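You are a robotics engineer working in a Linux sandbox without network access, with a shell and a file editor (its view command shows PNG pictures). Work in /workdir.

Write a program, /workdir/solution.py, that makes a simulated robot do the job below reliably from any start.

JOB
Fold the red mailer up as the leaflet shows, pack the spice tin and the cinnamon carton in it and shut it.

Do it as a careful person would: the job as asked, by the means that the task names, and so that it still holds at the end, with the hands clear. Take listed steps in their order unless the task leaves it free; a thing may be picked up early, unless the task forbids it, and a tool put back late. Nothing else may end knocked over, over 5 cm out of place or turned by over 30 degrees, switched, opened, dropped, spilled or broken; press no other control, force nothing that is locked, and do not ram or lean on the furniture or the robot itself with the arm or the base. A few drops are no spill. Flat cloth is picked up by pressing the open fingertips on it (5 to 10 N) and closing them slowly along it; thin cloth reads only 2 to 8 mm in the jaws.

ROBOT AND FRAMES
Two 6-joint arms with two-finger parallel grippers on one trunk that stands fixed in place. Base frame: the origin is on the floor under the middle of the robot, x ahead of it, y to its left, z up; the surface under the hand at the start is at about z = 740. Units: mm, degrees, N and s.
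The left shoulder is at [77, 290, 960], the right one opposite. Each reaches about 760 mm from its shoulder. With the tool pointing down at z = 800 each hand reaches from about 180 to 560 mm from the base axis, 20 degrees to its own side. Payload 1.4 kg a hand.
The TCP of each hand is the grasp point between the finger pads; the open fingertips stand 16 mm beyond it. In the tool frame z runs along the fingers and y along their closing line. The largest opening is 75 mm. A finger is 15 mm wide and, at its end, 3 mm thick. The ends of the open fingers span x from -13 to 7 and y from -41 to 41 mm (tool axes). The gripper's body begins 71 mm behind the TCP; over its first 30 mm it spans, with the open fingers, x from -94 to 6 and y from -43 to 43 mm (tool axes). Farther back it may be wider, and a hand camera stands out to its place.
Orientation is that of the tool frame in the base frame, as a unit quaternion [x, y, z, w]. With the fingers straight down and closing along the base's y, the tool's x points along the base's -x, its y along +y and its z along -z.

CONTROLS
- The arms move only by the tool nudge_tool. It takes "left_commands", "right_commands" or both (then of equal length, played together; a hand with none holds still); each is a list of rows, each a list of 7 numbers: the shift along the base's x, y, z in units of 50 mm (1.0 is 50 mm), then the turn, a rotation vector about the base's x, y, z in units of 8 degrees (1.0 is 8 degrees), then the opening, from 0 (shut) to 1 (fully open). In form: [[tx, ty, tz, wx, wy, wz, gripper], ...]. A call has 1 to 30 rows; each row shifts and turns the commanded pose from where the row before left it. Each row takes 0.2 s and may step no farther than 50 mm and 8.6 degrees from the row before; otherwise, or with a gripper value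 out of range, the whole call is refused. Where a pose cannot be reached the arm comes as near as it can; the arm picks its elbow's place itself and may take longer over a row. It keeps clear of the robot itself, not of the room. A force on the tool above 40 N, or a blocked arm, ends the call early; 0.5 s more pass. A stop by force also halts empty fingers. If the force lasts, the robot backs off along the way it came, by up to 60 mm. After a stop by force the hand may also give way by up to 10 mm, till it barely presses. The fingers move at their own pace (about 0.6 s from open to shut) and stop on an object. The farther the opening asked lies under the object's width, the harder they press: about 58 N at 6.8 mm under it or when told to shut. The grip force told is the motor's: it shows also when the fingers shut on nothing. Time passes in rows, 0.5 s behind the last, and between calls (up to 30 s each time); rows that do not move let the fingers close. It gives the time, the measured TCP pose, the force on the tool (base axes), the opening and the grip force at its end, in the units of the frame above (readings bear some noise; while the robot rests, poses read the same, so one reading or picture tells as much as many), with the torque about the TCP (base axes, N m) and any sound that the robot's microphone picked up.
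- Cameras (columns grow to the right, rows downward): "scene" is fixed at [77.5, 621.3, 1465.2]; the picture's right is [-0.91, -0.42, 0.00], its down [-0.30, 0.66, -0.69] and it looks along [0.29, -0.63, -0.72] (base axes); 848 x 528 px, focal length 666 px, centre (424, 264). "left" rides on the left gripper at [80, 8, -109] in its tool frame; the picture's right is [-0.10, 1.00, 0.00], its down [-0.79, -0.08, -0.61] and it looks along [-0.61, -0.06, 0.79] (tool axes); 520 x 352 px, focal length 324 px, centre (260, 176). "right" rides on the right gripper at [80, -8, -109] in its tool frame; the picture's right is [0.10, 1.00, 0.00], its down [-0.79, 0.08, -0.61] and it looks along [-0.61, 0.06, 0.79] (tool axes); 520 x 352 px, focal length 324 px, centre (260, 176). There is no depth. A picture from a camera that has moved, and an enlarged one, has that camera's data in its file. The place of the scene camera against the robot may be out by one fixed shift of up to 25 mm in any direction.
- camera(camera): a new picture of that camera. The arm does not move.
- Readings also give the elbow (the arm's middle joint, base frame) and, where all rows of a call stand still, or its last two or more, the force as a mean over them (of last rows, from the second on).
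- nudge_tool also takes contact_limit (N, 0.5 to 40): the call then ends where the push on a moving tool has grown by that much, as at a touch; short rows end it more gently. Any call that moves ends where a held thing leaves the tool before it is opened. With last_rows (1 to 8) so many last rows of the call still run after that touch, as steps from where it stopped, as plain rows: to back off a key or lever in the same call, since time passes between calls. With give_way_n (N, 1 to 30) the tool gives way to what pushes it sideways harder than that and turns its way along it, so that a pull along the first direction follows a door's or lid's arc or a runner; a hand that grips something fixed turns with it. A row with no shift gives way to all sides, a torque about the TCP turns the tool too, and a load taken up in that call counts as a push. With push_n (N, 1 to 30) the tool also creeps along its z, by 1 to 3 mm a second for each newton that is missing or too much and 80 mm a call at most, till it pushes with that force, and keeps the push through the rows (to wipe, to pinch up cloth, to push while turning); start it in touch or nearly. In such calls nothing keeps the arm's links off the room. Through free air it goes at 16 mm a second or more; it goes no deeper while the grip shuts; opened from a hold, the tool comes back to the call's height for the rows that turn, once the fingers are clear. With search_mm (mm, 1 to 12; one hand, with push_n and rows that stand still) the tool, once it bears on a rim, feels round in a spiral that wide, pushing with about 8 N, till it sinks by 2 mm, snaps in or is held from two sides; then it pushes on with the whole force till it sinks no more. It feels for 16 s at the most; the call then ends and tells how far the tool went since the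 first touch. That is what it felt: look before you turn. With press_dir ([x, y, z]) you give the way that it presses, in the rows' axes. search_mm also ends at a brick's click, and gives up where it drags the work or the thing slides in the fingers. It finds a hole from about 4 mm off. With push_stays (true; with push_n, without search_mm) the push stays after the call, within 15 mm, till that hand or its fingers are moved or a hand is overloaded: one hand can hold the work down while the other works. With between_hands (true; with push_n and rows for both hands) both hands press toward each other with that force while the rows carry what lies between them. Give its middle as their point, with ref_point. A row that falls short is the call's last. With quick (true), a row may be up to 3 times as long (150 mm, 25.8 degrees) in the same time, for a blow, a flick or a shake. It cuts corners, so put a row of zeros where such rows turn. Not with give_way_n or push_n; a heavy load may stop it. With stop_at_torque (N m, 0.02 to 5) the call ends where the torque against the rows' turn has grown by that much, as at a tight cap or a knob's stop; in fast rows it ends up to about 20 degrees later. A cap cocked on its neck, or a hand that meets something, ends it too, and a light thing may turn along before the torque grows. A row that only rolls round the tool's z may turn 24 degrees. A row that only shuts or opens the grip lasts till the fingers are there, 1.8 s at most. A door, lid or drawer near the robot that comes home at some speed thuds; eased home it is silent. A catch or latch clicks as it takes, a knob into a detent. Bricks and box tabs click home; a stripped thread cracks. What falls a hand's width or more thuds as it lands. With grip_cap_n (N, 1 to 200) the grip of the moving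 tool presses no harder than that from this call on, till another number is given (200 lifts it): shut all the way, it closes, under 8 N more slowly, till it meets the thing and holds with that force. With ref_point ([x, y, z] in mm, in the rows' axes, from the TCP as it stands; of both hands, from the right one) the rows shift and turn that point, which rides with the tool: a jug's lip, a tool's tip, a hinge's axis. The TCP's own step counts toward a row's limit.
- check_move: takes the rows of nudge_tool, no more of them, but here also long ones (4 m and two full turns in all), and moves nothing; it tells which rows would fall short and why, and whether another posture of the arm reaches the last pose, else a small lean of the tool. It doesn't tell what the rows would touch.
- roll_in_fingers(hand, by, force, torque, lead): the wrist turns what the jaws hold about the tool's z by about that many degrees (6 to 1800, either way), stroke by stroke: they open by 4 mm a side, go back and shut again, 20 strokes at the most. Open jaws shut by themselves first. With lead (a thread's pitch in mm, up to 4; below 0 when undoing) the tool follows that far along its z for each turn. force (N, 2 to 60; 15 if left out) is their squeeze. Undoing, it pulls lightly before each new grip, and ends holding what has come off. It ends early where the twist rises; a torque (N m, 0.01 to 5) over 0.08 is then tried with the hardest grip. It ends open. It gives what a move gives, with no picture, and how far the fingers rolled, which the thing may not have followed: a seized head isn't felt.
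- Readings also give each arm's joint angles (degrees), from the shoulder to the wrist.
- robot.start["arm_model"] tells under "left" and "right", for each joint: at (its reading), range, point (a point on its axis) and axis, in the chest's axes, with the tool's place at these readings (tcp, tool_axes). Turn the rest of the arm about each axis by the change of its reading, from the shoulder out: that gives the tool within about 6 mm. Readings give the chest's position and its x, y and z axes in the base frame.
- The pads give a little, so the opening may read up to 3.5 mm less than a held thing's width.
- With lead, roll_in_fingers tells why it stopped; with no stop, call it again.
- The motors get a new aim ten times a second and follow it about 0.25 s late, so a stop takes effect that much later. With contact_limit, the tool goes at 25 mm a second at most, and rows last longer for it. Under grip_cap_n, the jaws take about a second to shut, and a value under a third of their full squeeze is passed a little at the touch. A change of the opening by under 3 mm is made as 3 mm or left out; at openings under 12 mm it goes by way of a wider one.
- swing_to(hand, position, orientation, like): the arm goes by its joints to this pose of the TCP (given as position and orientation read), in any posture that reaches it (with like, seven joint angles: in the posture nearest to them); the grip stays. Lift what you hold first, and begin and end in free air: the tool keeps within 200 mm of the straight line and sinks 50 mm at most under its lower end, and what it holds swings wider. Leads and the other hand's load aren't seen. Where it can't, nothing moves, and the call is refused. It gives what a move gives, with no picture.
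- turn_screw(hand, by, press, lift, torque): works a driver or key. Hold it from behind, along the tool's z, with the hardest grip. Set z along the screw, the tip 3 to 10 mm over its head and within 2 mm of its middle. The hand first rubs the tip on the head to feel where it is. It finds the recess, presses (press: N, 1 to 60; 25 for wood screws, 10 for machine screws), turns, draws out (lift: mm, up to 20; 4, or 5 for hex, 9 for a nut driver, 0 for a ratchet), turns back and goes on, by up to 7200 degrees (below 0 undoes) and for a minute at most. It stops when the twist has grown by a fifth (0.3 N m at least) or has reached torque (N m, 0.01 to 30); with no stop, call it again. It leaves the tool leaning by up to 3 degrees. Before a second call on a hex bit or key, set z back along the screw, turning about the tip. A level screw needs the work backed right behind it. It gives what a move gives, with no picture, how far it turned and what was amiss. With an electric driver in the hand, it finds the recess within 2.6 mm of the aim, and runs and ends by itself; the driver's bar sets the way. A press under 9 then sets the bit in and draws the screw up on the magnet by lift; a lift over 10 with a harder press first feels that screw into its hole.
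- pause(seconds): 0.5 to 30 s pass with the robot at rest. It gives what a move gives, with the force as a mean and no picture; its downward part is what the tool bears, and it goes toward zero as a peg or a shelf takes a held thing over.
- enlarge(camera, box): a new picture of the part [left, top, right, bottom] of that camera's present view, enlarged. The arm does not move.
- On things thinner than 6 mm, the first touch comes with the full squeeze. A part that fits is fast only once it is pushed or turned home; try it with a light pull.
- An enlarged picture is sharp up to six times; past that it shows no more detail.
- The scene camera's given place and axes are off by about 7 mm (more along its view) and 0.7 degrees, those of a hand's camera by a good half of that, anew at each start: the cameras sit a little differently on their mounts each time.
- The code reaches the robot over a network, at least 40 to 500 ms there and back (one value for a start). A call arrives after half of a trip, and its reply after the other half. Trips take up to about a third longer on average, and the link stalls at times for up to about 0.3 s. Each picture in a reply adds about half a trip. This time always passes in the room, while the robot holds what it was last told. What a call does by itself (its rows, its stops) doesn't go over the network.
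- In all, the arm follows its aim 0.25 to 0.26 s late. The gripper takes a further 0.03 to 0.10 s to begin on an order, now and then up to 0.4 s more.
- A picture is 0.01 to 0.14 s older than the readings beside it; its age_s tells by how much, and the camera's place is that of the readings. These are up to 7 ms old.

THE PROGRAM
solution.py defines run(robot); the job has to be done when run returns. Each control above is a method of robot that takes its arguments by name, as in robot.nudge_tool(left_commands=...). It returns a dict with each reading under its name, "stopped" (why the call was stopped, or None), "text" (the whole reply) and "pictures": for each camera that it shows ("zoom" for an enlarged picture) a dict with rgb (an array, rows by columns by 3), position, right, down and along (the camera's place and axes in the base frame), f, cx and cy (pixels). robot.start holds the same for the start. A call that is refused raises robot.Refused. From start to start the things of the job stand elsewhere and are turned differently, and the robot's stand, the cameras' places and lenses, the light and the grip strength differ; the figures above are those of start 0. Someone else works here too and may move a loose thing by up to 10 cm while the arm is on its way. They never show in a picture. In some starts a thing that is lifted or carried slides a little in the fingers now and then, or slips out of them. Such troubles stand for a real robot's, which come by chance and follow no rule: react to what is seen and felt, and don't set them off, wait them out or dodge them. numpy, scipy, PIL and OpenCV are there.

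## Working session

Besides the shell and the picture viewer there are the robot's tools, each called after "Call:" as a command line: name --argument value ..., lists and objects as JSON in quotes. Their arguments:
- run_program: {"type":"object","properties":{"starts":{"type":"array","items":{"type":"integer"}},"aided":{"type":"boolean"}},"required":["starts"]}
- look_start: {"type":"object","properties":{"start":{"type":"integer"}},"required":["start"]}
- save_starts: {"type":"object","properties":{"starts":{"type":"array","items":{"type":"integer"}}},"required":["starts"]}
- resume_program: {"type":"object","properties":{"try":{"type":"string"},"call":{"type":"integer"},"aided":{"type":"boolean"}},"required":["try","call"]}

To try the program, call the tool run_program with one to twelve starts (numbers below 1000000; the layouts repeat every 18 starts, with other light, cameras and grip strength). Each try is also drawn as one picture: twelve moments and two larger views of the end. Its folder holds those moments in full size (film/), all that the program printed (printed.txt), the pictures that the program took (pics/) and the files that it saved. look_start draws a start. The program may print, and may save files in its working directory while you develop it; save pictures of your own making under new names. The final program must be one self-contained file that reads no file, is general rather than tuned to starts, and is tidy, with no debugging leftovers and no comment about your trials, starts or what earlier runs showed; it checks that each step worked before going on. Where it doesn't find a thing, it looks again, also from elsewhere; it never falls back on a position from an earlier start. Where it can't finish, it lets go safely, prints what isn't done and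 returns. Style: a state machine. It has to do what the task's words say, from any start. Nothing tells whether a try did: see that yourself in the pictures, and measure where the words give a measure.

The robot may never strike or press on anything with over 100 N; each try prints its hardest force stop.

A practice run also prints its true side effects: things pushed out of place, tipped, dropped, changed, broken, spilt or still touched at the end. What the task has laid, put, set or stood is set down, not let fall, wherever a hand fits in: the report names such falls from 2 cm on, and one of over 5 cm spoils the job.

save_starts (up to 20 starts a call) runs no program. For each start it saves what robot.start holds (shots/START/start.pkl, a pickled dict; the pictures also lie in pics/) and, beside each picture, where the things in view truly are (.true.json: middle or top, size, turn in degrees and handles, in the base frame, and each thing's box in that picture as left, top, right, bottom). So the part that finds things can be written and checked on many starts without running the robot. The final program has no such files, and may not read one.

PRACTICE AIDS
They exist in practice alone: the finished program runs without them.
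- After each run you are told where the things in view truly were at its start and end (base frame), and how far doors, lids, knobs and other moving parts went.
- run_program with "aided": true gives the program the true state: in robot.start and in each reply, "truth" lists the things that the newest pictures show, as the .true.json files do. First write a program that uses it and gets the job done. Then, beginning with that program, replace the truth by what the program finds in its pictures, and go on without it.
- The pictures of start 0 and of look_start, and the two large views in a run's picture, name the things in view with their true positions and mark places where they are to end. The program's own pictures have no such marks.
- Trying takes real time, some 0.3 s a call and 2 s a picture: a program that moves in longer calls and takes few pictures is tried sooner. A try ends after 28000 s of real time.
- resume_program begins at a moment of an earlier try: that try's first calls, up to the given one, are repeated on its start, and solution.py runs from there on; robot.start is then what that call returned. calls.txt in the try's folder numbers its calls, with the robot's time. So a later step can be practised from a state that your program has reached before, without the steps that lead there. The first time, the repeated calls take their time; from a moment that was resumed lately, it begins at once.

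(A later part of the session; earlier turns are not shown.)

```bash
cd /workdir; sed -n 1,420p src/e_job.py
```

```text
# ---------------------------------------------------------------- the job

STEPS = {
    "survey": "find the mailer",
    "clear_way": "clear the way to the bench",
    "lay_blank": "lay the blank within reach",
    "prise_wing": "prise the blank off the table",
    "raise_back": "raise the back wall",
    "centre": "bring the mailer to the bench",
    "bend_back": "bend the back wall upright",
    "crease_back": "crease the back wall",
    "lean_back": "ease the lid back",
    "raise_front": "raise the front wall",
    "right_ears": "fold the right ears in",
    "left_ears": "fold the left ears in",
    "left_wall": "lock the left wall",
    "right_wall": "lock the right wall",
    "pack_tin": "pack the spice tin",
    "pack_carton": "pack the cinnamon carton",
    "pack_tight": "leave a gap for the tuck flap",
    "fold_tuck": "fold the tuck flap",
    "right_wing": "fold the lid's right wing",
    "left_wing": "fold the lid's left wing",
    "lower_lid": "lower the lid",
    "tuck_in": "tuck the flap in",
    "press_lid": "press the lid shut",
}
TRIES = 12


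class Job(Hands):
    """The state machine. A state does one of the STEPS and checks it; it gives the next state where that is out of turn."""

    def __init__(self, robot):
        super().__init__(robot)
        self.state, self.visits = "survey", dict.fromkeys(STEPS, 0)
        self.worker, self.near_edge, self.far_edge = "left", None, None
        self.creased = self.snagged = False

    @property
    def bench(self):
        """Where the mailer is first drawn to, far enough out for its flat front wall to lie on the table."""
        return vec(np.clip(self.near_edge + 130, 400, 415), 0, 0)

    # ------------------------------------------------------------ making room

    def survey(self):
        for view in self.overview():
            self.belief.sight_fingertips(view)
        self.belief.expect_place((380, 0, 0), 40, 10)
        self.find_mailer()
        self.calibrate()
        xs = np.hstack([solid[0, :, 0] for solid in folded_slabs(self.belief.box, {})])
        self.near_edge, self.far_edge = xs.min(), xs.max()

    def blank_place(self):
        """Where the flat blank is to lie: moved no more than it has to be, and hardly beyond the edges of where it lay."""
        place = self.belief.place
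        if handiness(place) > 0:
            return place
        options = [vec(x, place[1] + shift, place[2] * share) for x in np.arange(self.far_edge - 280, self.near_edge + 34, -15)
                   for shift in (0, -30, 30, -60, 60) for share in (1, 0.75, 0.5, 0.25, 0)]
        return easiest(sorted(options, key=lambda option: np.linalg.norm((option - place) * (1, 1.6, 2))), handiness, 7)

    def sweep(self):
        """The ground that the blank and the fingers pass over on the way to the bench: rectangles by pose, middle and half size."""
        blank_place, body, flaps = self.blank_place(), ((-6, 0), (118, 150)), ((0, 0), (60, 233))
        lid, fingers = ((185, 0), (40, 123)), ((0, 0), (60, 258))
        stages = ((np.linspace(self.belief.place, blank_place, 4), (body, flaps, lid)),
                  (np.linspace(blank_place, self.bench, 5), (body, flaps)), ((self.bench, BENCH), (body, fingers)))
        return [(laid(stop), *part) for stops, parts in stages for stop in stops for part in parts]

    def parking(self, ware, hand, place, lean, sweep):
        """The nearest free place on the table where this hand can set a pack down and take it up again."""
        others = [seen for name, seen in self.last_seen.items() if name != ware.name]

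        def ease(spot):
            u, v = apply(inv(self.belief.box), ware.solid(spot)[0])[:, :2].T
            free = min(ware.clearance(spot, sweep) - 35, abs(v).min() - 205, *[np.hypot(*(spot - other)[:2]) - 120 for other in others])
            return min(free, room(hand, laid(spot) @ grasp(lean)), room(hand, laid(spot, 45) @ grasp(lean))) if free > 0 else free

        spots = [vec(x, SIGN[hand] * y, heading)
                 for x in np.arange(max(self.near_edge + 60, 260), max(place[0], 520) + 1, 20)
                 for y in np.arange(max(abs(place[1]), 400), 240, -20)
                 for heading in (place[2], place[2] - 30, place[2] + 30, place[2] - 60, place[2] + 60)]
        return easiest(sorted(spots, key=lambda spot: np.linalg.norm(spot - place)), ease)

    def clear_way(self):
        """Moves the tin and the carton aside where they lie in the way of the folding."""
        sweep = self.sweep()
        for ware in WARES:
            place, hand = self.find(ware)
            if ware.clearance(place, sweep) < 25:
                place, hand = self.fetch(ware)
                place, lean, _ = self.grip_for(hand, place)
                spot = self.parking(ware, hand, place, lean, sweep)
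                self.take(hand, ware, laid(place) @ grasp(lean))
                self.carry(self.rig.path(hand).to(laid(spot, 16) @ grasp(lean), step=20))
                self.set_down(laid(spot) @ grasp(lean), 20)
                require(ware.clearance(self.find(ware)[0], sweep) > 10, f"the {ware.name} is still in the way")
            self.rig.run(self.stand_by(hand))

    def hover(self):
        self.rig.run(*[self.swing(hand, self.at(hand, tip_at((-10, 130, 150), self.unturned(hand) @ edge_hand(15)))) for hand in HANDS])

    def drag(self, goal):
        """Both hands press on small flat panels, far apart, and drag the mailer. It trails, so they go a little farther."""
        rig, spots, paths = self.rig, {}, []
        for hand in HANDS:
            points = [(190, 112), (0, 131)] if SIGN[hand] * self.belief.place[2] > 0 and self.angle("back") < 5 else [(0, 131)]
            options = [standing(*point, self.unturned(hand) @ edge_hand(14, forward)) for point in points for forward in (0, 15, -12)]
            spots[hand] = easiest(options, lambda T: self.room(hand, T, raised(T, 70)))
        self.hover()
        rig.run(*[self.press(hand, spots[hand], 11) for hand in HANDS])
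        for hand in HANDS:
            touch = raised(rig.row[hand][0], -rig.lag(hand)[2])
            shift = apply(laid(goal) @ inv(self.belief.box) @ touch, TIP) - apply(touch, TIP)
            paths.append(rig.path(hand).to(touch, push=down(7.5)))
            for share in np.linspace(0, 1, 22):
                paths[-1].to(pose(share * (shift + 14 * unit(shift))) @ touch, push=down(7.5) + 3.5 * unit(shift))
        rig.run(*[path.stay(0.6) for path in paths])
        rig.run(*[self.rise(hand, 90) for hand in HANDS])
        self.belief.expect_place(goal, 30, 10)

    def lay_blank(self):
        if handiness(self.belief.place) > 0 or self.visits["lay_blank"] > 4:
            return None
        self.drag(self.blank_place())
        self.find_mailer()
        return "lay_blank"

    # ------------------------------------------------------------ the back wall

    def prise_wing(self):
        self.worker, tip_back, _ = wing_reach(self.belief.place)
        self.hover()
        self.prise(self.worker, self.worker + " wing", vec(190, 143.3, 0), Y, -X, tip_back, 40)

    def raise_back(self):
        """The lower open finger slides under the raised wing and swings the lid and the back wall up."""
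        rig, hand, holder = self.rig, self.worker, OTHER[self.worker]
        fan = next((f for f in (0, 10, 20, 30, 40) if self.room(hand, tip_at((195, 100, 32), flat_hand(54, 0, f))) > 12), 48)

        def scoop(angle, v, z=0):
            rotation = rot(Y, -0.35 * angle) @ flat_hand(54, 0, fan * (1 - angle / 130))
            return tip_at((HALF_DEPTH + 133 * cos(angle), v, z + 133 * sin(angle)), rotation, finger(rotation, -Z))

        rig.run(self.go(hand, scoop(0, 156, 70), scoop(0, 156, 15), grip=OPEN),
                self.press(holder, standing(-25, 55, self.unturned(holder) @ edge_hand(28)), 14))
        rig.run(self.go(hand, scoop(0, 154, 3), step=5).to(self.at(hand, scoop(0, 130, 3)), self.at(hand, scoop(0, 102, 6)), step=8))
        rig.run(self.go(hand, scoop(8, 96), scoop(18, 90), scoop(30, 85), step=12))
        rig.run(self.go(hand, *[scoop(angle, 85) for angle in (45, 60, 72, 84, 94)], step=30).stay(1.5))
        rig.run(self.go(hand, *[scoop(angle, 85) for angle in (76, 56, 36)], scoop(36, 170)))
        rig.run(self.rise(holder, 60), self.go(hand, tip_at((90, 190, 150), flat_hand(40, 20))))
        self.look_over(shift=12, back=(45, 0, 72), lid=(5, -8, 32), **{hand + " wing": (20, 0, 60)})
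        return None if self.angle("back") > 28 else "lay_blank"

    def centre(self):
        """Draws the mailer to where both hands can work on it."""
        if self.is_at(self.bench, 14, 4) or (self.visits["centre"] > 2 and self.is_at(self.bench, 24, 7)):
            return "raise_front" if self.creased else None
        self.drag(self.bench)
        self.look_over(shift=30, back=(self.angle("back"), 24, 92))
        return "centre"

    def behind_lid(self, angle, v=58, radius=None, lean=54):
        """The pose with a fingertip behind the lid, or the back wall, that stands at this angle."""
        radius = radius or np.interp(angle, (30, 70, 100, 135), (110, 125, 125, 90))
        swing = np.interp(angle, (self.angle("back") - 18, 135), (15, 0))
        options = [tip_at((HALF_DEPTH + radius * cos(angle), v, radius * sin(angle)), flat_hand(lean, swing + more)) for more in range(0, 21, 4)]
        return self.at(self.worker, easiest(options, lambda T: self.room(self.worker, T), 8))

    def swing_lid(self, pin, opening, last):
        """While the other hand pins the blank at this pose, a fingertip swings the lid and the back wall to this angle."""
        rig, hand, first = self.rig, self.worker, self.angle("back") - 18
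        rig.run(self.go(hand, tip_at((50, 190, 140), flat_hand(30, 15)), grip=SHUT).to(self.behind_lid(first, 175)),
                self.press(OTHER[hand], pin, 22, grip=opening))
        path = rig.path(hand)
        for angle in np.linspace(first, last, 7):
            newtons = np.interp(angle, (20, 60, 135), (1, 3.5, 6))
            path.to(self.behind_lid(angle), step=24, push=self.towards(hand, newtons * upright_by(angle) - 1.5 * Y))
        self.braced(path)

    def leave_lid(self, way_out, back):
        hand = self.worker
        self.braced(self.rig.path(hand).to(*way_out, step=20))
        self.rig.run(self.rise(OTHER[hand], 60), self.go(hand, tip_at((60, 210, 130), flat_hand(40, 15))))
        self.look_over(shift=12, back=(back, 0, 100), lid=(5, -32, 32), **{hand + " wing": (25, 0, 60)},
                       **{side + " back ear": (-8, -40, 8) for side in HANDS})

    def bend_back(self):
        if self.angle("back") < 52:
            self.swing_lid(standing(-6, 70, edge_hand(35, 33)), SHUT, 114)
            self.rig.wait(3)
            self.leave_lid([self.behind_lid(angle, v) for angle, v in ((90, 58), (68, 58), (46, 58), (46, 185))], 60)
        return None if self.angle("back") > 45 else "centre"

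    def crease_back(self):
        """Presses the back wall far over the floor: the side walls only roll over its ears once it stays upright by itself."""
        if not self.is_at(self.bench, 25, 8):
            return "centre"
        rig, hand, behind = self.rig, self.worker, self.behind_lid
        self.swing_lid(standing(-8, 188, edge_hand(38)), OPEN, 135)
        self.braced(rig.path(hand).to(behind(133, 72, 52, 56), step=10, push=down(5)).stay(0.4)
                    .to(behind(150, 72, 56, 56), push=self.towards(hand, 24 * vec(-0.15, 0, -1))))
        rig.wait(8)
        self.braced(rig.path(hand).to(behind(140, 72, 53, 56), push=down(6)))
        self.leave_lid([behind(angle, 78, 50, 62) for angle in (115, 92, 66)] + [behind(62, 185, 56, 62)], 85)
        return None if self.angle("back") > np.interp(self.visits["crease_back"], (3, 6), (86, 78)) else "crease_back"

    def lean_back(self):
        """Straightens the raised wing and eases the lid back, both out of the way of the work on the walls."""
        rig, hand, holder = self.rig, self.worker, OTHER[self.worker]
        self.take_wing(hand, self.press(holder, standing(-20, 188, edge_hand(38)), 14, grip=OPEN))
        leant = tip_at((122, 108, 118), edge_hand(55, 8))
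        rig.run(self.go(hand, self.wing_hold(95, -10), step=15).stay(0.6).stay(0.6, grip=OPEN).to(self.at(hand, leant), step=20)
                .stay(0.4).to(self.at(hand, pose(-30 * X) @ leant), step=20))
        self.leave_wing(hand, pose(-30 * X) @ leant)
        rig.run(self.rise(holder, 60))
        self.look_over(back=(72, 56, 100), **{hand + " wing": (0, -24, 40)})
        self.creased = True
        return None if self.angle(hand + " wing") < 14 or self.visits["lean_back"] > 2 else "lean_back"

    # ------------------------------------------------------------ the front wall, the ears and the side walls

    def scoop_front(self, hand, holder):
        """One open finger slides under the prised front wall and swings it up, while the other hand pins the floor."""
        self.rig.run(self.press(holder, standing(-15, 58, edge_hand(40)), 24))
        self.prise(hand, "front", vec(-124, 60, 0), -X, Y, 20, 28)
        rotation = easiest([edge_hand(25, forward) for forward in (42, 36, 30)],
                           lambda R: self.room(hand, tip_at((-134, 58, 5), R, finger(R, -X))))

        def behind(angle, radius):
            return tip_at((-HALF_DEPTH - radius * cos(angle), 58, radius * sin(angle)), rotation, finger(rotation, -X))

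        path = self.go(hand, raised(behind(4, 74), 50), raised(behind(4, 74), 10)).to(self.at(hand, behind(4, 72)), step=5)
        path.to(self.at(hand, behind(5, 56)), step=8)
        for angle in (18, 35, 52, 70, 84, 96):
            path.to(self.at(hand, behind(angle, np.interp(angle, (18, 60), (53, 48)))), step=6,
                    push=self.towards(hand, min(4 + angle / 9, 9) * vec(sin(angle), 0, cos(angle))))
        self.braced(path.stay(1.6))
        self.braced(self.go(hand, behind(70, 50), behind(45, 52), front_hold(70, 28), grip=66, step=12))
        self.rig.run(self.rise(holder, 90))

    def raise_front(self):
        rig, hand, other = self.rig, "left", "right"
        if self.angle("front") < 40:
            if not self.is_at(self.bench, 28, 9):
                return "centre"
            self.scoop_front(hand, other)
            self.belief.expect_angle("front", 70, 5)
        else:
            rig.run(self.go(hand, self.lookout(hand), raised(front_hold(self.angle("front")), 70), grip=66))
        rig.run(self.go(hand, front_hold(self.angle("front")), push=down(4)).stay(1.0, grip=SHUT))
        require(self.has_card(hand), "the front wall is not in the jaws")
        rig.run(self.go(hand, front_hold(92), front_hold(104), push=down(5)),
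                self.go(other, backed(raised(front_hold(86), 70), 60), self.lookout(other)))
        rig.wait(3)
        self.belief.expect_place(BENCH, 8, 3)
        self.belief.expect_angle("front", 86, 0.5)
        rig.run(self.go(hand, front_hold(86), push=down(3), step=10).to(self.at(hand, front_hold(86)), push=down(18)))
        self.holder = hand
        self.inspect([other], 8, back=(72, 20, 96))

    def fold_ears(self, hand):
        """A fingertip bends both ears of one side well past square."""
        rig = self.rig
        self.hold_front(OTHER[hand])
        if self.angle("back") < 52:
            self.prop_back(hand, 3)
        for wall, end in (("front", -1), ("back", 1)):
            def behind(angle, radius=43, gap=4):
                sway = np.interp(angle, (20, 60, 100, 130), (4, 1, 2, 10)) if wall == "back" else 0
                height = np.interp(angle, (10, 60), (17, 32)) if wall == "back" else 31
                swing = np.interp(angle, (10, 120), (10, 42) if wall == "back" else (0, 18))
                hinge, radius = vec(end * HALF_DEPTH + sway, 95, height), radius - 5 * (angle > 110)
                return tip_at(hinge + radius * vec(-end * sin(angle), cos(angle), 0) + gap * vec(end * cos(angle), sin(angle), 0),
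                              flat_hand(57, swing))

            start = behind(0, 40, 36 if wall == "front" else 50)
            path = self.go(hand, pose((0, 60, 30)) @ start, grip=SHUT).to(self.at(hand, start), step=30)
            for angle in (10, 35, 60, 80, 100, 122, 145):
                path.to(self.at(hand, behind(angle)), step=14, push=self.towards(hand, -3 * vec(end * cos(angle), sin(angle), 0)))
            rig.run(path)
            rig.wait(SETTING_TIME)
            blocked = np.linalg.norm(rig.lag(hand)) > 18
            rig.run(self.go(hand, behind(115), behind(85), behind(65, 44, 20), tip_at((end * 10, 185, 50), flat_hand(57, 10))))
            require(not blocked, f"the {hand} {wall} ear does not give")
        ears = [f"{hand} {wall} ear" for wall in ("front", "back")]
        rig.run(self.go(hand, self.lookout(hand)))
        self.inspect([hand], back=(72, 20, 96), **dict.fromkeys(ears, (88, 0, 100)))
        return None if min(map(self.angle, ears)) > 50 else hand + "_ears"

    def right_ears(self):
        return self.fold_ears("right")

    def left_ears(self):
        return self.fold_ears("left")

    def prop_back(self, hand, newtons):
        """Pushes the back wall upright."""
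        def behind(u, v=85):
            return self.at(hand, tip_at((u, v, 35), flat_hand(67, 2)))

        rig, start = self.rig, np.interp(self.angle("back"), (24, 36, 56), (185, 140, 104))
        rig.run(rig.path(hand).to(raised(behind(60, 205), 50), behind(start, 170), behind(start), grip=SHUT))
        rig.run(rig.path(hand).to(behind(62), step=12, push=self.towards(hand, -newtons * X)).stay(2)
                .to(behind(95), behind(90, 185), raised(behind(30, 205), 40), self.at(hand, self.lookout(hand))))
        self.inspect([hand], back=(84, 20, 96))

    def lift_flap(self, hand):
        """The other hand tips the mailer, so that a finger gets under the flat side flap and can swing it up."""
        rig, holder = self.rig, OTHER[hand]
        held, before, sideways = rig.row[holder][0], rig.lag(holder), self.belief.box[:3, 1]
        tilted = about(self.at(holder, pose((0, HALF_WIDTH, 0)))[:3, 3], SIGN[hand] * self.belief.box[:3, 0], 10) @ held
        rig.run(rig.path(holder).to(held, push=down(3)).to(tilted, turn=3, push=down(3)),
                self.go(hand, astride(246, 110, 45), astride(246, 30, 45), grip=SHUT).to(self.at(hand, astride(244, 12, 45)), step=10))
        rig.run(self.go(hand, astride(203, 12, 48), step=12))
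        rig.run(rig.path(holder).to(held, turn=3, push=down(3)).to(held, push=down(18)))
        self.belief.expect_place(self.belief.place + sideways * (sideways @ (before - rig.lag(holder))), 3, 1)
        path = rig.path(hand)
        for angle, opening in ((15, 0), (30, 0), (45, 0), (62, 58), (78, 58), (92, 58)):
            path.to(self.at(hand, astride(HALF_WIDTH + 105 * cos(angle), 105 * sin(angle), 50, opening)), step=12, grip=opening,
                    push=self.towards(hand, 2.5 * vec(0, -sin(angle), cos(angle))))
        rig.run(path)

    def catch_flap(self, hand):
        """Takes a side flap that stands curled between the open jaws and pushes its outer wall upright."""
        path = self.go(hand, astride(175, 150, 55, OPEN), astride(170, 94, 55, OPEN), grip=OPEN)
        path.to(self.at(hand, astride(95, 94, 55, OPEN)), step=15)
        self.rig.run(path.to(self.at(hand, astride(60, 101, 55, OPEN)), step=8, push=self.towards(hand, -3 * Y)))

    def roll_wall(self, hand, curl):
        """One finger rolls the flap over the ears while the other keeps the outer wall upright, and levers its tabs home."""
        rig = self.rig

        def jaws(*where):
            return self.at(hand, astride(*where))

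        path = rig.path(hand)
        for roll, lean, opening, newtons in ((22, 56, 58, 4), (45, 56, 59, 5), (68, 46, 59, 5), (90, 32, 57, 4), (106, 25, 53, 4),
                                             (122, 17, 46, 4), (137, 9, 38, 3), (152, 2, 29, 2), (163, 2, 20, 0), (172, 5, 13, 0)):
            v, z = vec(95, 66) + 44 * vec(-sin(roll), cos(roll)) + 4 * vec(cos(roll), sin(roll))
            if curl < 60 or roll > 60:
                push = -newtons * (roll > curl - 15) * vec(0, cos(min(roll, 90)), sin(min(roll, 90)))
                path.to(jaws(v, z, lean, opening), step=6, turn=4, grip=opening, push=self.towards(hand, push))
            if roll in (45, 90, 122, 152):
                rig.run(path)
                path = rig.path(hand)
        rig.run(path.to(jaws(90, 25, 7, 9), turn=3, grip=SHUT).stay(1.2))
        if rig.width(hand) > 13:
            rig.run(rig.path(hand).to(jaws(90, 27, 13, 9), turn=3).stay(0.8))
        rig.run(rig.path(hand).to(jaws(91, 26, 0, 9), turn=3, push=down(12)), grip_cap_n=32)
        for lean in (-7, -14, -20):
            rig.run(rig.path(hand).to(jaws(91, 26, lean, 9 - 0.4 * lean), turn=3, push=down(12)).stay(0.4))
        rig.run(rig.path(hand).to(jaws(91, 28, -20, 17), grip=36).stay(0.6).to(jaws(79, 30, 0, 36), turn=4)
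                .to(jaws(78, 110, 0, 36), step=30), grip_cap_n=200)

    def seat_wall(self, hand):
        """Presses on the top of a side wall, to push its tabs right into their slots."""
        self.rig.run(self.press(hand, tip_at((8, 94, HEIGHT + CARD), edge_hand(-1, 14)), 20).stay(0.6))
        self.rig.run(self.rise(hand, 60))

    def wall_stands(self, hand):
        """Looks along a side wall, which springs outward unless its tabs hold it."""
        creases = [f"{hand} {name}" for name in ("outer", "top", "inner")]
        self.rig.run(self.go(hand, tip_at((-50, 125, 150), flat_hand(0, 0, 10)), grip=OPEN))
        view = self.rig.look(hand)
        for crease in 2 * creases:
            self.belief.scan_angle([view], crease, np.arange(0, 93, 4.0))
        if self.angle(hand + " outer") < 72:
            self.measure([view], 8, {})
            return False
        for crease in creases + [hand + " front ear", hand + " back ear"]:
            self.belief.expect_angle(crease, 90, 0.3)
        return True

    def lock_wall(self, hand):
        self.hold_front(OTHER[hand])
        clicks, tries = self.rig.clicks, self.visits[self.state]
        if hand == "left" or tries > 1:
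            self.prop_back(hand, 6)
        if tries == 1 or not self.wall_stands(hand):
            curl = self.angle(hand + " top") + self.angle(hand + " inner")
            if curl < 60:
                self.lift_flap(hand)
            else:
                self.catch_flap(hand)
            self.roll_wall(hand, curl)
            for crease in ("outer", "top", "inner"):
                self.belief.expect_angle(f"{hand} {crease}", 90 if self.rig.clicks > clicks else 50, 5)
            if not self.wall_stands(hand):
                return self.state
        self.seat_wall(hand)
        return None if self.rig.clicks > clicks or tries > 3 else self.state

    def left_wall(self):
        return self.lock_wall("left")

    def right_wall(self):
        if self.lock_wall("right"):
            return "right_wall"
        self.release_front()
        self.belief.expect_angle("front", 90, 1)
        self.belief.expect_angle("back", 89, 1)
        self.look_over()
        return None

    def square_up(self):
        """Draws the open box back to the bench by its front wall, where it has been pushed away."""
        if not self.is_at(BENCH, 24, 6):
            self.rig.run(*[self.swing(hand, self.at(hand, self.lookout(hand)), grip=OPEN) for hand in HANDS])
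            self.hold_front(nearer_hand(self.belief.place), 90)
            self.release_front()
            self.look_over(shift=12)

    # ------------------------------------------------------------ packing
```

```bash
cd /workdir; sed -n 420,721p src/e_job.py
```

```text
    def extent(self, ware, place):
        """The least and the greatest u and v that a pack takes up in the mailer."""
        corners = apply(inv(self.belief.box), ware.solid(place)[0])[:, :2]
        return corners.min(0), corners.max(0)

    def put_in(self, hand, ware, place):
        """Takes a pack, from the table or from a wrong place in the mailer, and sets it down on the floor.

        The tin goes to the middle. The carton goes behind it, and is let go before the front finger wedges the tin forward.
        """
        rig, other = self.rig, OTHER[hand]
        depth, gap = (3, 0) if ware is TIN else (42, 10)

        def holding(u, z, v=4):
            return self.at(hand, pose((u, v, z), rot(Y, -clear_of_lid(u)) @ rot(Z, -90)) @ grasp(lean))

        if self.is_inside(place):
            lean, (u, _, heading) = 14, self.in_mailer(place)
            flat = laid((*place[:2], self.belief.place[2] + heading - 180 * (hand == "left")), CARD + 2) @ grasp(lean)
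            rig.run(rig.path(hand).to(holding(0, 105, 30), grip=ware.width + 14))
            self.take(hand, ware, about(flat[:3, 3], self.belief.box[:3, 1], -clear_of_lid(u)) @ flat, ware.width + 14)
        else:
            place, lean, _ = self.grip_for(hand, place)
            rig.run(self.swing(other, self.at(other, self.lookout(other)), grip=OPEN))
            self.inspect([other], 8)
            rig.run(self.go(other, pose(60 * Y) @ self.lookout(other)))
            self.take(hand, ware, laid(place) @ grasp(lean))
            self.carry(self.swing(hand, holding(-20, 24, 250), step=25))
            self.carry(rig.path(hand).to(holding(-10, 92, 190), holding(0, 92), step=30))
        self.carry(rig.path(hand).to(holding(0.8 * depth, 50), holding(depth, 22 + gap), step=10))
        self.set_down(holding(depth, CARD + gap + max(rig.lag(hand)[2], 0) + ware.width / 2 * sin(clear_of_lid(depth))), 5)
        self.set_in.add(ware.name)
        rig.run(rig.path(hand).to(holding(0, 110, 30), self.at(hand, self.lookout(hand))))

    def slide(self, hand, start, shift, newtons):
        """Shut fingertips come down at a point in the mailer and move level from there, pressing down with this force."""
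        def tip(u, v, z):
            return self.at(hand, tip_at((u, SIGN[hand] * v, z), edge_hand(14, clear_of_lid(u))))

        rig, end = self.rig, start + (*shift, 0)
        rig.run(rig.path(hand).to(tip(0, SIGN[hand] * 30, 120), tip(*start[:2], 45), grip=SHUT).to(tip(*start), step=8, push=down(newtons))
                .to(tip(*end), step=4, push=down(newtons) + self.belief.box[:3, :2] @ unit(shift) * (0.5 + 0.7 * newtons)).stay(0.4))
        rig.run(rig.path(hand).to(tip(*end[:2], 45), step=12).to(tip(0, SIGN[hand] * 30, 120), self.at(hand, self.lookout(hand))))

    def pack(self, ware, front, back):
        """Sets a pack in, then moves it until it lies between front and back and leaves room for the lid's wings."""
        self.square_up()
        place, hand = self.fetch(ware)
        (least, most), (u, v, heading) = self.extent(ware, place), self.in_mailer(place)
        graspable = u > -8 and abs(heading - 90) < 35
        if not self.is_inside(place) or (graspable and ware.name not in self.set_in):
            self.put_in(hand, ware, place)
            return self.state
        shift = np.maximum((front, -74) - least, 0) - np.maximum(most - (back, 74), 0)
        if (abs(shift) < (3.5, 6)).all() or self.visits[self.state] > 5:
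            return None
        if shift[0] < 0 and abs(shift[1]) < 6 and most[0] < 36:
            self.slide(hand, vec(most[0] + 13, v, 12), (shift[0] - 13, 0), 0)
        else:
            self.slide(hand, vec(u, v, CARD + Ware.THICK), shift + 3 * unit(shift), 4)
        return self.state

    def pack_tin(self):
        return self.pack(TIN, -62, 2)

    def pack_carton(self):
        return self.pack(CARTON, 2, 62)

    def pack_tight(self):
        return self.pack(TIN, -43, 30)

    # ------------------------------------------------------------ the lid

    def turning_over(self):
        return tip_at((10, 225, 165), flat_hand(25))

    def fold_tuck(self):
        """One hand pinches the upright lid while a fingertip of the other bends the tuck flap over."""
        rig, hand, holder = self.rig, "right", "left"
        hold, crease = tip_at((HALF_DEPTH, 58, 132), overhand(60)), vec(HALF_DEPTH, 25, HEIGHT + LID + CARD / 2)

        def jaws(tip, opening, forward=0):
            rotation = edge_hand(55, forward)
            return tip_at(tip, rotation, finger(rotation, -X, opening))

        def given():
            return rig.tool(holder) @ inv(self.at(holder, hold))

        self.square_up()
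        self.look_at_lid(lid=(0, -20, 20))
        rig.run(self.go(holder, self.turning_over(), backed(hold, 105), grip=50), self.go(hand, jaws(crease + (35, 130, 46), 0), grip=SHUT))
        rig.run(self.go(holder, hold, step=25).stay(1.0, grip=SHUT))
        require(self.has_card(holder), "the lid is not in the jaws")
        rig.run(self.go(hand, jaws(crease + (35, 0, 46), 0), jaws(crease + (12, 0, 46), 0, 5), step=20))
        angle, newtons = 0, 5
        for _ in range(18):
            goal = min(angle + 20, 102)
            tip = crease + np.interp(goal, (20, 70), (45, 37)) * upright_by(goal) + 3 * upright_by(goal - 90)
            opening = max(HALF_DEPTH + 8 - tip[0], 0)
            T = self.at(hand, jaws(tip, opening, np.interp(goal, (20, 70), (5, -12))))
            self.braced(rig.path(hand).to(given() @ T, step=8, grip=opening, push=self.towards(hand, newtons * upright_by(goal + 90))))
            u, _, z = apply(inv(given() @ self.belief.box) @ rig.tool(hand), finger(T[:3, :3], -X, rig.width(hand))) - crease
            angle, before = (np.degrees(np.arctan2(-u, z)) + 90) % 360 - 86, angle
            newtons = np.clip(newtons + (14 - (angle - before)) / 8, 3, 11)
            if angle > 92 or not 20 < np.hypot(u, z) < 62:
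                break
        free = jaws(crease + (-30, 0, 60), opening, -5)
        self.braced(rig.path(hand).to(given() @ self.at(hand, free), step=12).to(self.at(hand, backed(free, 110))))
        rig.run(rig.path(holder).stay(0.6, grip=50).to(*[self.at(holder, T) for T in (backed(hold, 105), self.turning_over())]))
        self.look_at_lid(tuck=(50, 0, 100), lid=(0, -20, 20))
        return None if self.angle("tuck") > 30 else "fold_tuck"

    def fold_wing(self, hand):
        """One finger carries the wing round to the lid's front while the other stays behind the lid."""
        rig = self.rig

        def jaws(u, v, opening):
            rotation = overhand(55)
            return tip_at((u, v, 116), rotation, finger(rotation, -X, opening))

        self.square_up()
        rig.run(*[self.go(side, self.lookout(side), grip=OPEN) for side in HANDS])
        self.hold_front(OTHER[hand], 90)
        self.inspect([hand], 5, lid=(0, -12, 12))
        start = jaws(HALF_DEPTH + 30, 125, 0)
        path = self.go(hand, self.turning_over(), backed(start, 70), start, grip=SHUT)
        for angle in (0, 25, 50, 75, 100, 125, 145, 160):
            radius = np.interp(angle, (25, 60, 100, 140), (38, 35, 35, 42))
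            u, v = vec(HALF_DEPTH, 87) + radius * vec(-sin(angle), cos(angle)) + 4 * vec(cos(angle), sin(angle))
            u, opening = (u, HALF_DEPTH + np.interp(angle, (0, 50, 100, 145), (8, 18, 18, 8)) - u) if angle < 160 else (48, 14)
            path.to(self.at(hand, jaws(u, v, opening)), step=10, grip=opening,
                    push=self.towards(hand, -4 * sin(min(angle * 2, 90)) * (angle < 140) * vec(cos(angle), sin(angle), 0)))
            if angle in (25, 75, 125, 160):
                rig.run(path, grip_cap_n=25)
                path = rig.path(hand)
        rig.wait(SETTING_TIME)
        free = jaws(HALF_DEPTH + 6 - OPEN, 50, OPEN)
        rig.run(self.go(hand, free, grip=OPEN, step=9).to(*[self.at(hand, T) for T in (backed(free, 120), self.turning_over())]), grip_cap_n=200)
        self.release_front()
        self.look_at_lid(lid=(0, -20, 20), **{hand + " wing": (96, 0, 120)})
        return None if self.angle(hand + " wing") > 80 else hand + "_wing"

    def right_wing(self):
        return self.fold_wing("right")

    def left_wing(self):
        return self.fold_wing("left")

    def lower_lid(self):
        """The fold between lid and tuck flap goes deep into the open jaws, which bear down on it and bend the lid over."""
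        rig, hand, first = self.rig, "left", self.angle("lid")

        def cradle(lid, gap=1, back=0):
            rotation = edge_hand(35, lid)
            return tip_at(on_lid(lid, LID + CARD / 2, 55, CARD / 2 + gap), rotation, finger(rotation, X) * Y + (6, 0, back - 71))

        if first < 10:
            self.square_up()
        rig.run(self.go(hand, raised(cradle(first, 11, 125), 10), cradle(first, 11, 125), grip=OPEN))
        rig.run(self.go(hand, cradle(first, 11, 20), step=15).to(self.at(hand, cradle(first, 3)), step=8, push=down(3)))
        for lid, newtons in ((first, 12), (12, 12), (24, 10), (36, 7), (48, 5)):
            rig.run(self.go(hand, cradle(max(lid, first)), step=8, turn=4, push=down(newtons)))
        rig.run(self.go(hand, cradle(44), push=down(2)).to(self.at(hand, cradle(26, 6, 5)), turn=4).to(self.at(hand, cradle(26, 8, 125)), step=25))
        self.look_at_lid(lid=(22, -8, 64), tuck=(54, 28, 100))
        return None if self.angle("lid") > 10 else "lower_lid"

    def bear_on_lid(self, hand, radius):
        """Presses the lid right down, this far from its hinge, and holds it there while its crease sets."""
        def at(lid):
            return self.at(hand, lid_press(lid, radius))

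        rig = self.rig
        rig.run(rig.path(hand).to(at(86), step=2.5, push=down(5)).to(at(90), step=0.8, push=down(12)))
        rig.wait(SETTING_TIME)
        rig.run(rig.path(hand).to(at(84), at(76), step=3).to(raised(at(70), 60)))

    def straddle(self, lid, tuck):
        """The pose that has one fingertip on the lid and one on the tuck flap, both as far from the fold, and its opening."""
        radius = np.interp(tuck, (85, 115), (39, 33))
        opening = 2 * radius * cos(tuck / 2) + CARD * sin(tuck / 2)
        tip = on_lid(lid, LID, -8, 0) + radius * upright_by(lid + tuck) + CARD / 2 * upright_by(lid + tuck - 90)
        rotations = [edge_hand(35, np.clip(lid + tuck / 2 - 95, least, 42)) for least in (-15, -8, -1, 6)]
        poses = [tip_at(tip, rotation, finger(rotation, -X, opening) + 4 * X) for rotation in rotations]
        return easiest(poses, lambda T: self.room("left", raised(T, 50)), 5), min(opening, OPEN)

    def tuck_in(self):
        """The jaws straddle the fold and squeeze the tuck flap inward, then bring the lid down; a finger backs the box."""
        rig, hand, holder = self.rig, "left", "right"
        backing = [tip_at(point, flat_hand(67)) for point in ((60, 205, 102), (95, 150, 42), (80, 2, 42))]
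        rig.run(self.go(holder, self.lookout(holder), *backing, grip=SHUT).to(self.at(holder, pose(-18 * X) @ backing[-1]), step=5),
                self.go(hand, LID_VIEW, grip=OPEN))
        self.inspect([hand], 12, lid=(self.angle("lid"), -8, 64), tuck=(self.angle("tuck"), 28, 100))
        first, rest, backstop = self.angle("lid"), self.angle("tuck"), rig.tool(holder)[:3, 3]

        def given():
            return pose((rig.tool(holder)[:3, 3] - backstop) * X)

        def follow(lid, tuck, extra):
            T, opening = self.straddle(lid, tuck)
            inward = -min((tuck - rest) / 9, 6.5) * self.towards(hand, upright_by(lid + 5))
            self.braced(rig.path(hand).to(given() @ self.at(hand, T), step=6, turn=4, grip=opening, push=inward + extra))

        def lid_under_finger():
            tool = inv(given() @ self.belief.box) @ rig.tool(hand)
            u, _, z = apply(tool, finger(tool[:3, :3], X, rig.width(hand)) + 4 * X) - on_lid(0, 0, 0)
            return np.degrees(np.arctan2(-u, z))

        start, opening = self.straddle(first, rest)
        rig.run(self.go(hand, raised(start, 50), grip=min(opening + 12, OPEN)).to(self.at(hand, raised(start, 8)), step=12))
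        extra, newtons = np.zeros(3), 1
        for stage in np.maximum([(0, 0), (32, 62), (38, 72), (40, 84), (41, 96), (42, 107), (44, 117)], (first, rest)):
            extra = 0.6 * extra
            for _ in range(4):
                follow(*stage, extra)
                if np.linalg.norm(rig.lag(hand)) < 3.5:
                    break
                extra = np.clip(extra + 0.2 * rig.lag(hand), -4, 4)
        for lid in np.maximum((52, 60, 68), first):
            for _ in range(5):
                follow(lid, 117, extra + down(newtons))
                short = lid - lid_under_finger()
                newtons = np.clip(newtons + short / 3, 0, 11)
                if short < 3:
                    break
        self.belief.expect_place(self.belief.place + given()[:3, 3], 5, 2)
        path = rig.path(hand)
        for lid, forward, opening in ((71, 24, 46), (74, 14, 60), (77, 2, OPEN)):
            path.to(self.at(hand, lid_press(lid, 82, forward, opening)), step=5, turn=4, grip=opening, push=down(5))
        self.braced(path)
        self.bear_on_lid(hand, 82)
        rig.run(self.go(holder, *backing[::-1]))
        self.look_at_lid(lid=(88, 20, 92), tuck=(90, 48, 120))
        return None if self.angle("lid") > 62 else "tuck_in"

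    def press_lid(self):
        """Presses the lid down again for as long as it does not stay shut."""
        hand, first = "left", self.angle("lid")
        if first >= 85.5:
            return None
        self.rig.run(self.go(hand, *[raised(lid_press(min(first, 84), 64), height) for height in (50, 8)], grip=OPEN))
        self.bear_on_lid(hand, 64)
        self.look_at_lid(lid=(90, 20, 92))
        return "press_lid" if self.angle("lid") > 62 else "tuck_in"

    # ------------------------------------------------------------ the machine

    def clear_hands(self):
        try:
            self.put_back()
        except Snag as snag:
            print("Could not put the pack back:", snag)
        for hand in sorted(HANDS, key=lambda side: side == self.holder):
            self.let_go(hand)
        self.holder = self.load = None

    def recover(self):
        """Takes the hands away and measures anew where the mailer is and how far its loose panels are folded."""
        done = list(STEPS).index
        stage, loose = done(self.state), {}
        if done("prise_wing") <= stage <= done("lean_back"):
            loose.update({"back": (0, 100), "lid": (-32, 32), self.worker + " wing": (-24, 60)})
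        if done("raise_front") <= stage <= done("left_wall"):
            loose.update({"front": (0, 96), "back": (12, 96)})
        if self.state in ("left_wall", "right_wall"):
            loose.update({self.state.replace("_wall", " " + name): (0, 92) for name in ("outer", "top", "inner")})
        if done("fold_tuck") <= stage:
            loose.update({"lid": (-20, 92), "tuck": (0, 120)})
        self.clear_hands()
        self.find_mailer(**{crease: (self.angle(crease), *span) for crease, span in loose.items()})
        if self.angle("back") < 28 and not self.creased:
            return "clear_way" if stage else "survey"
        if self.state == "tuck_in" and self.angle("lid") > 62:
            return "press_lid"
        return "centre" if self.state == "raise_back" else self.state

    def step(self):
        """Runs the present state, or first recovers from a snag in it, and gives the next; None when the job is done."""
        later = iter(list(STEPS)[list(STEPS).index(self.state) + 1:])
        try:
            following = self.recover() if self.snagged else getattr(self, self.state)() or next(later, None)
            self.snagged = False
            return following
        except (Snag, self.rig.robot.Refused) as snag:
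            print(f"Could not {STEPS[self.state]}: {snag}")
            self.snagged = True
            return self.state

    def work(self):
        try:
            while self.state:
                self.visits[self.state] += 1
                require(self.visits[self.state] <= TRIES, f"too many tries to {STEPS[self.state]}")
                self.state = self.step()
            print("The mailer is folded, packed and shut.")
        except (Snag, self.rig.robot.Refused) as snag:
            self.clear_hands()
            print(f"Stopped: {snag}. Not done:", ", ".join(list(STEPS.values())[list(STEPS).index(self.state):]))


def run(robot):
    Job(robot).work()
```

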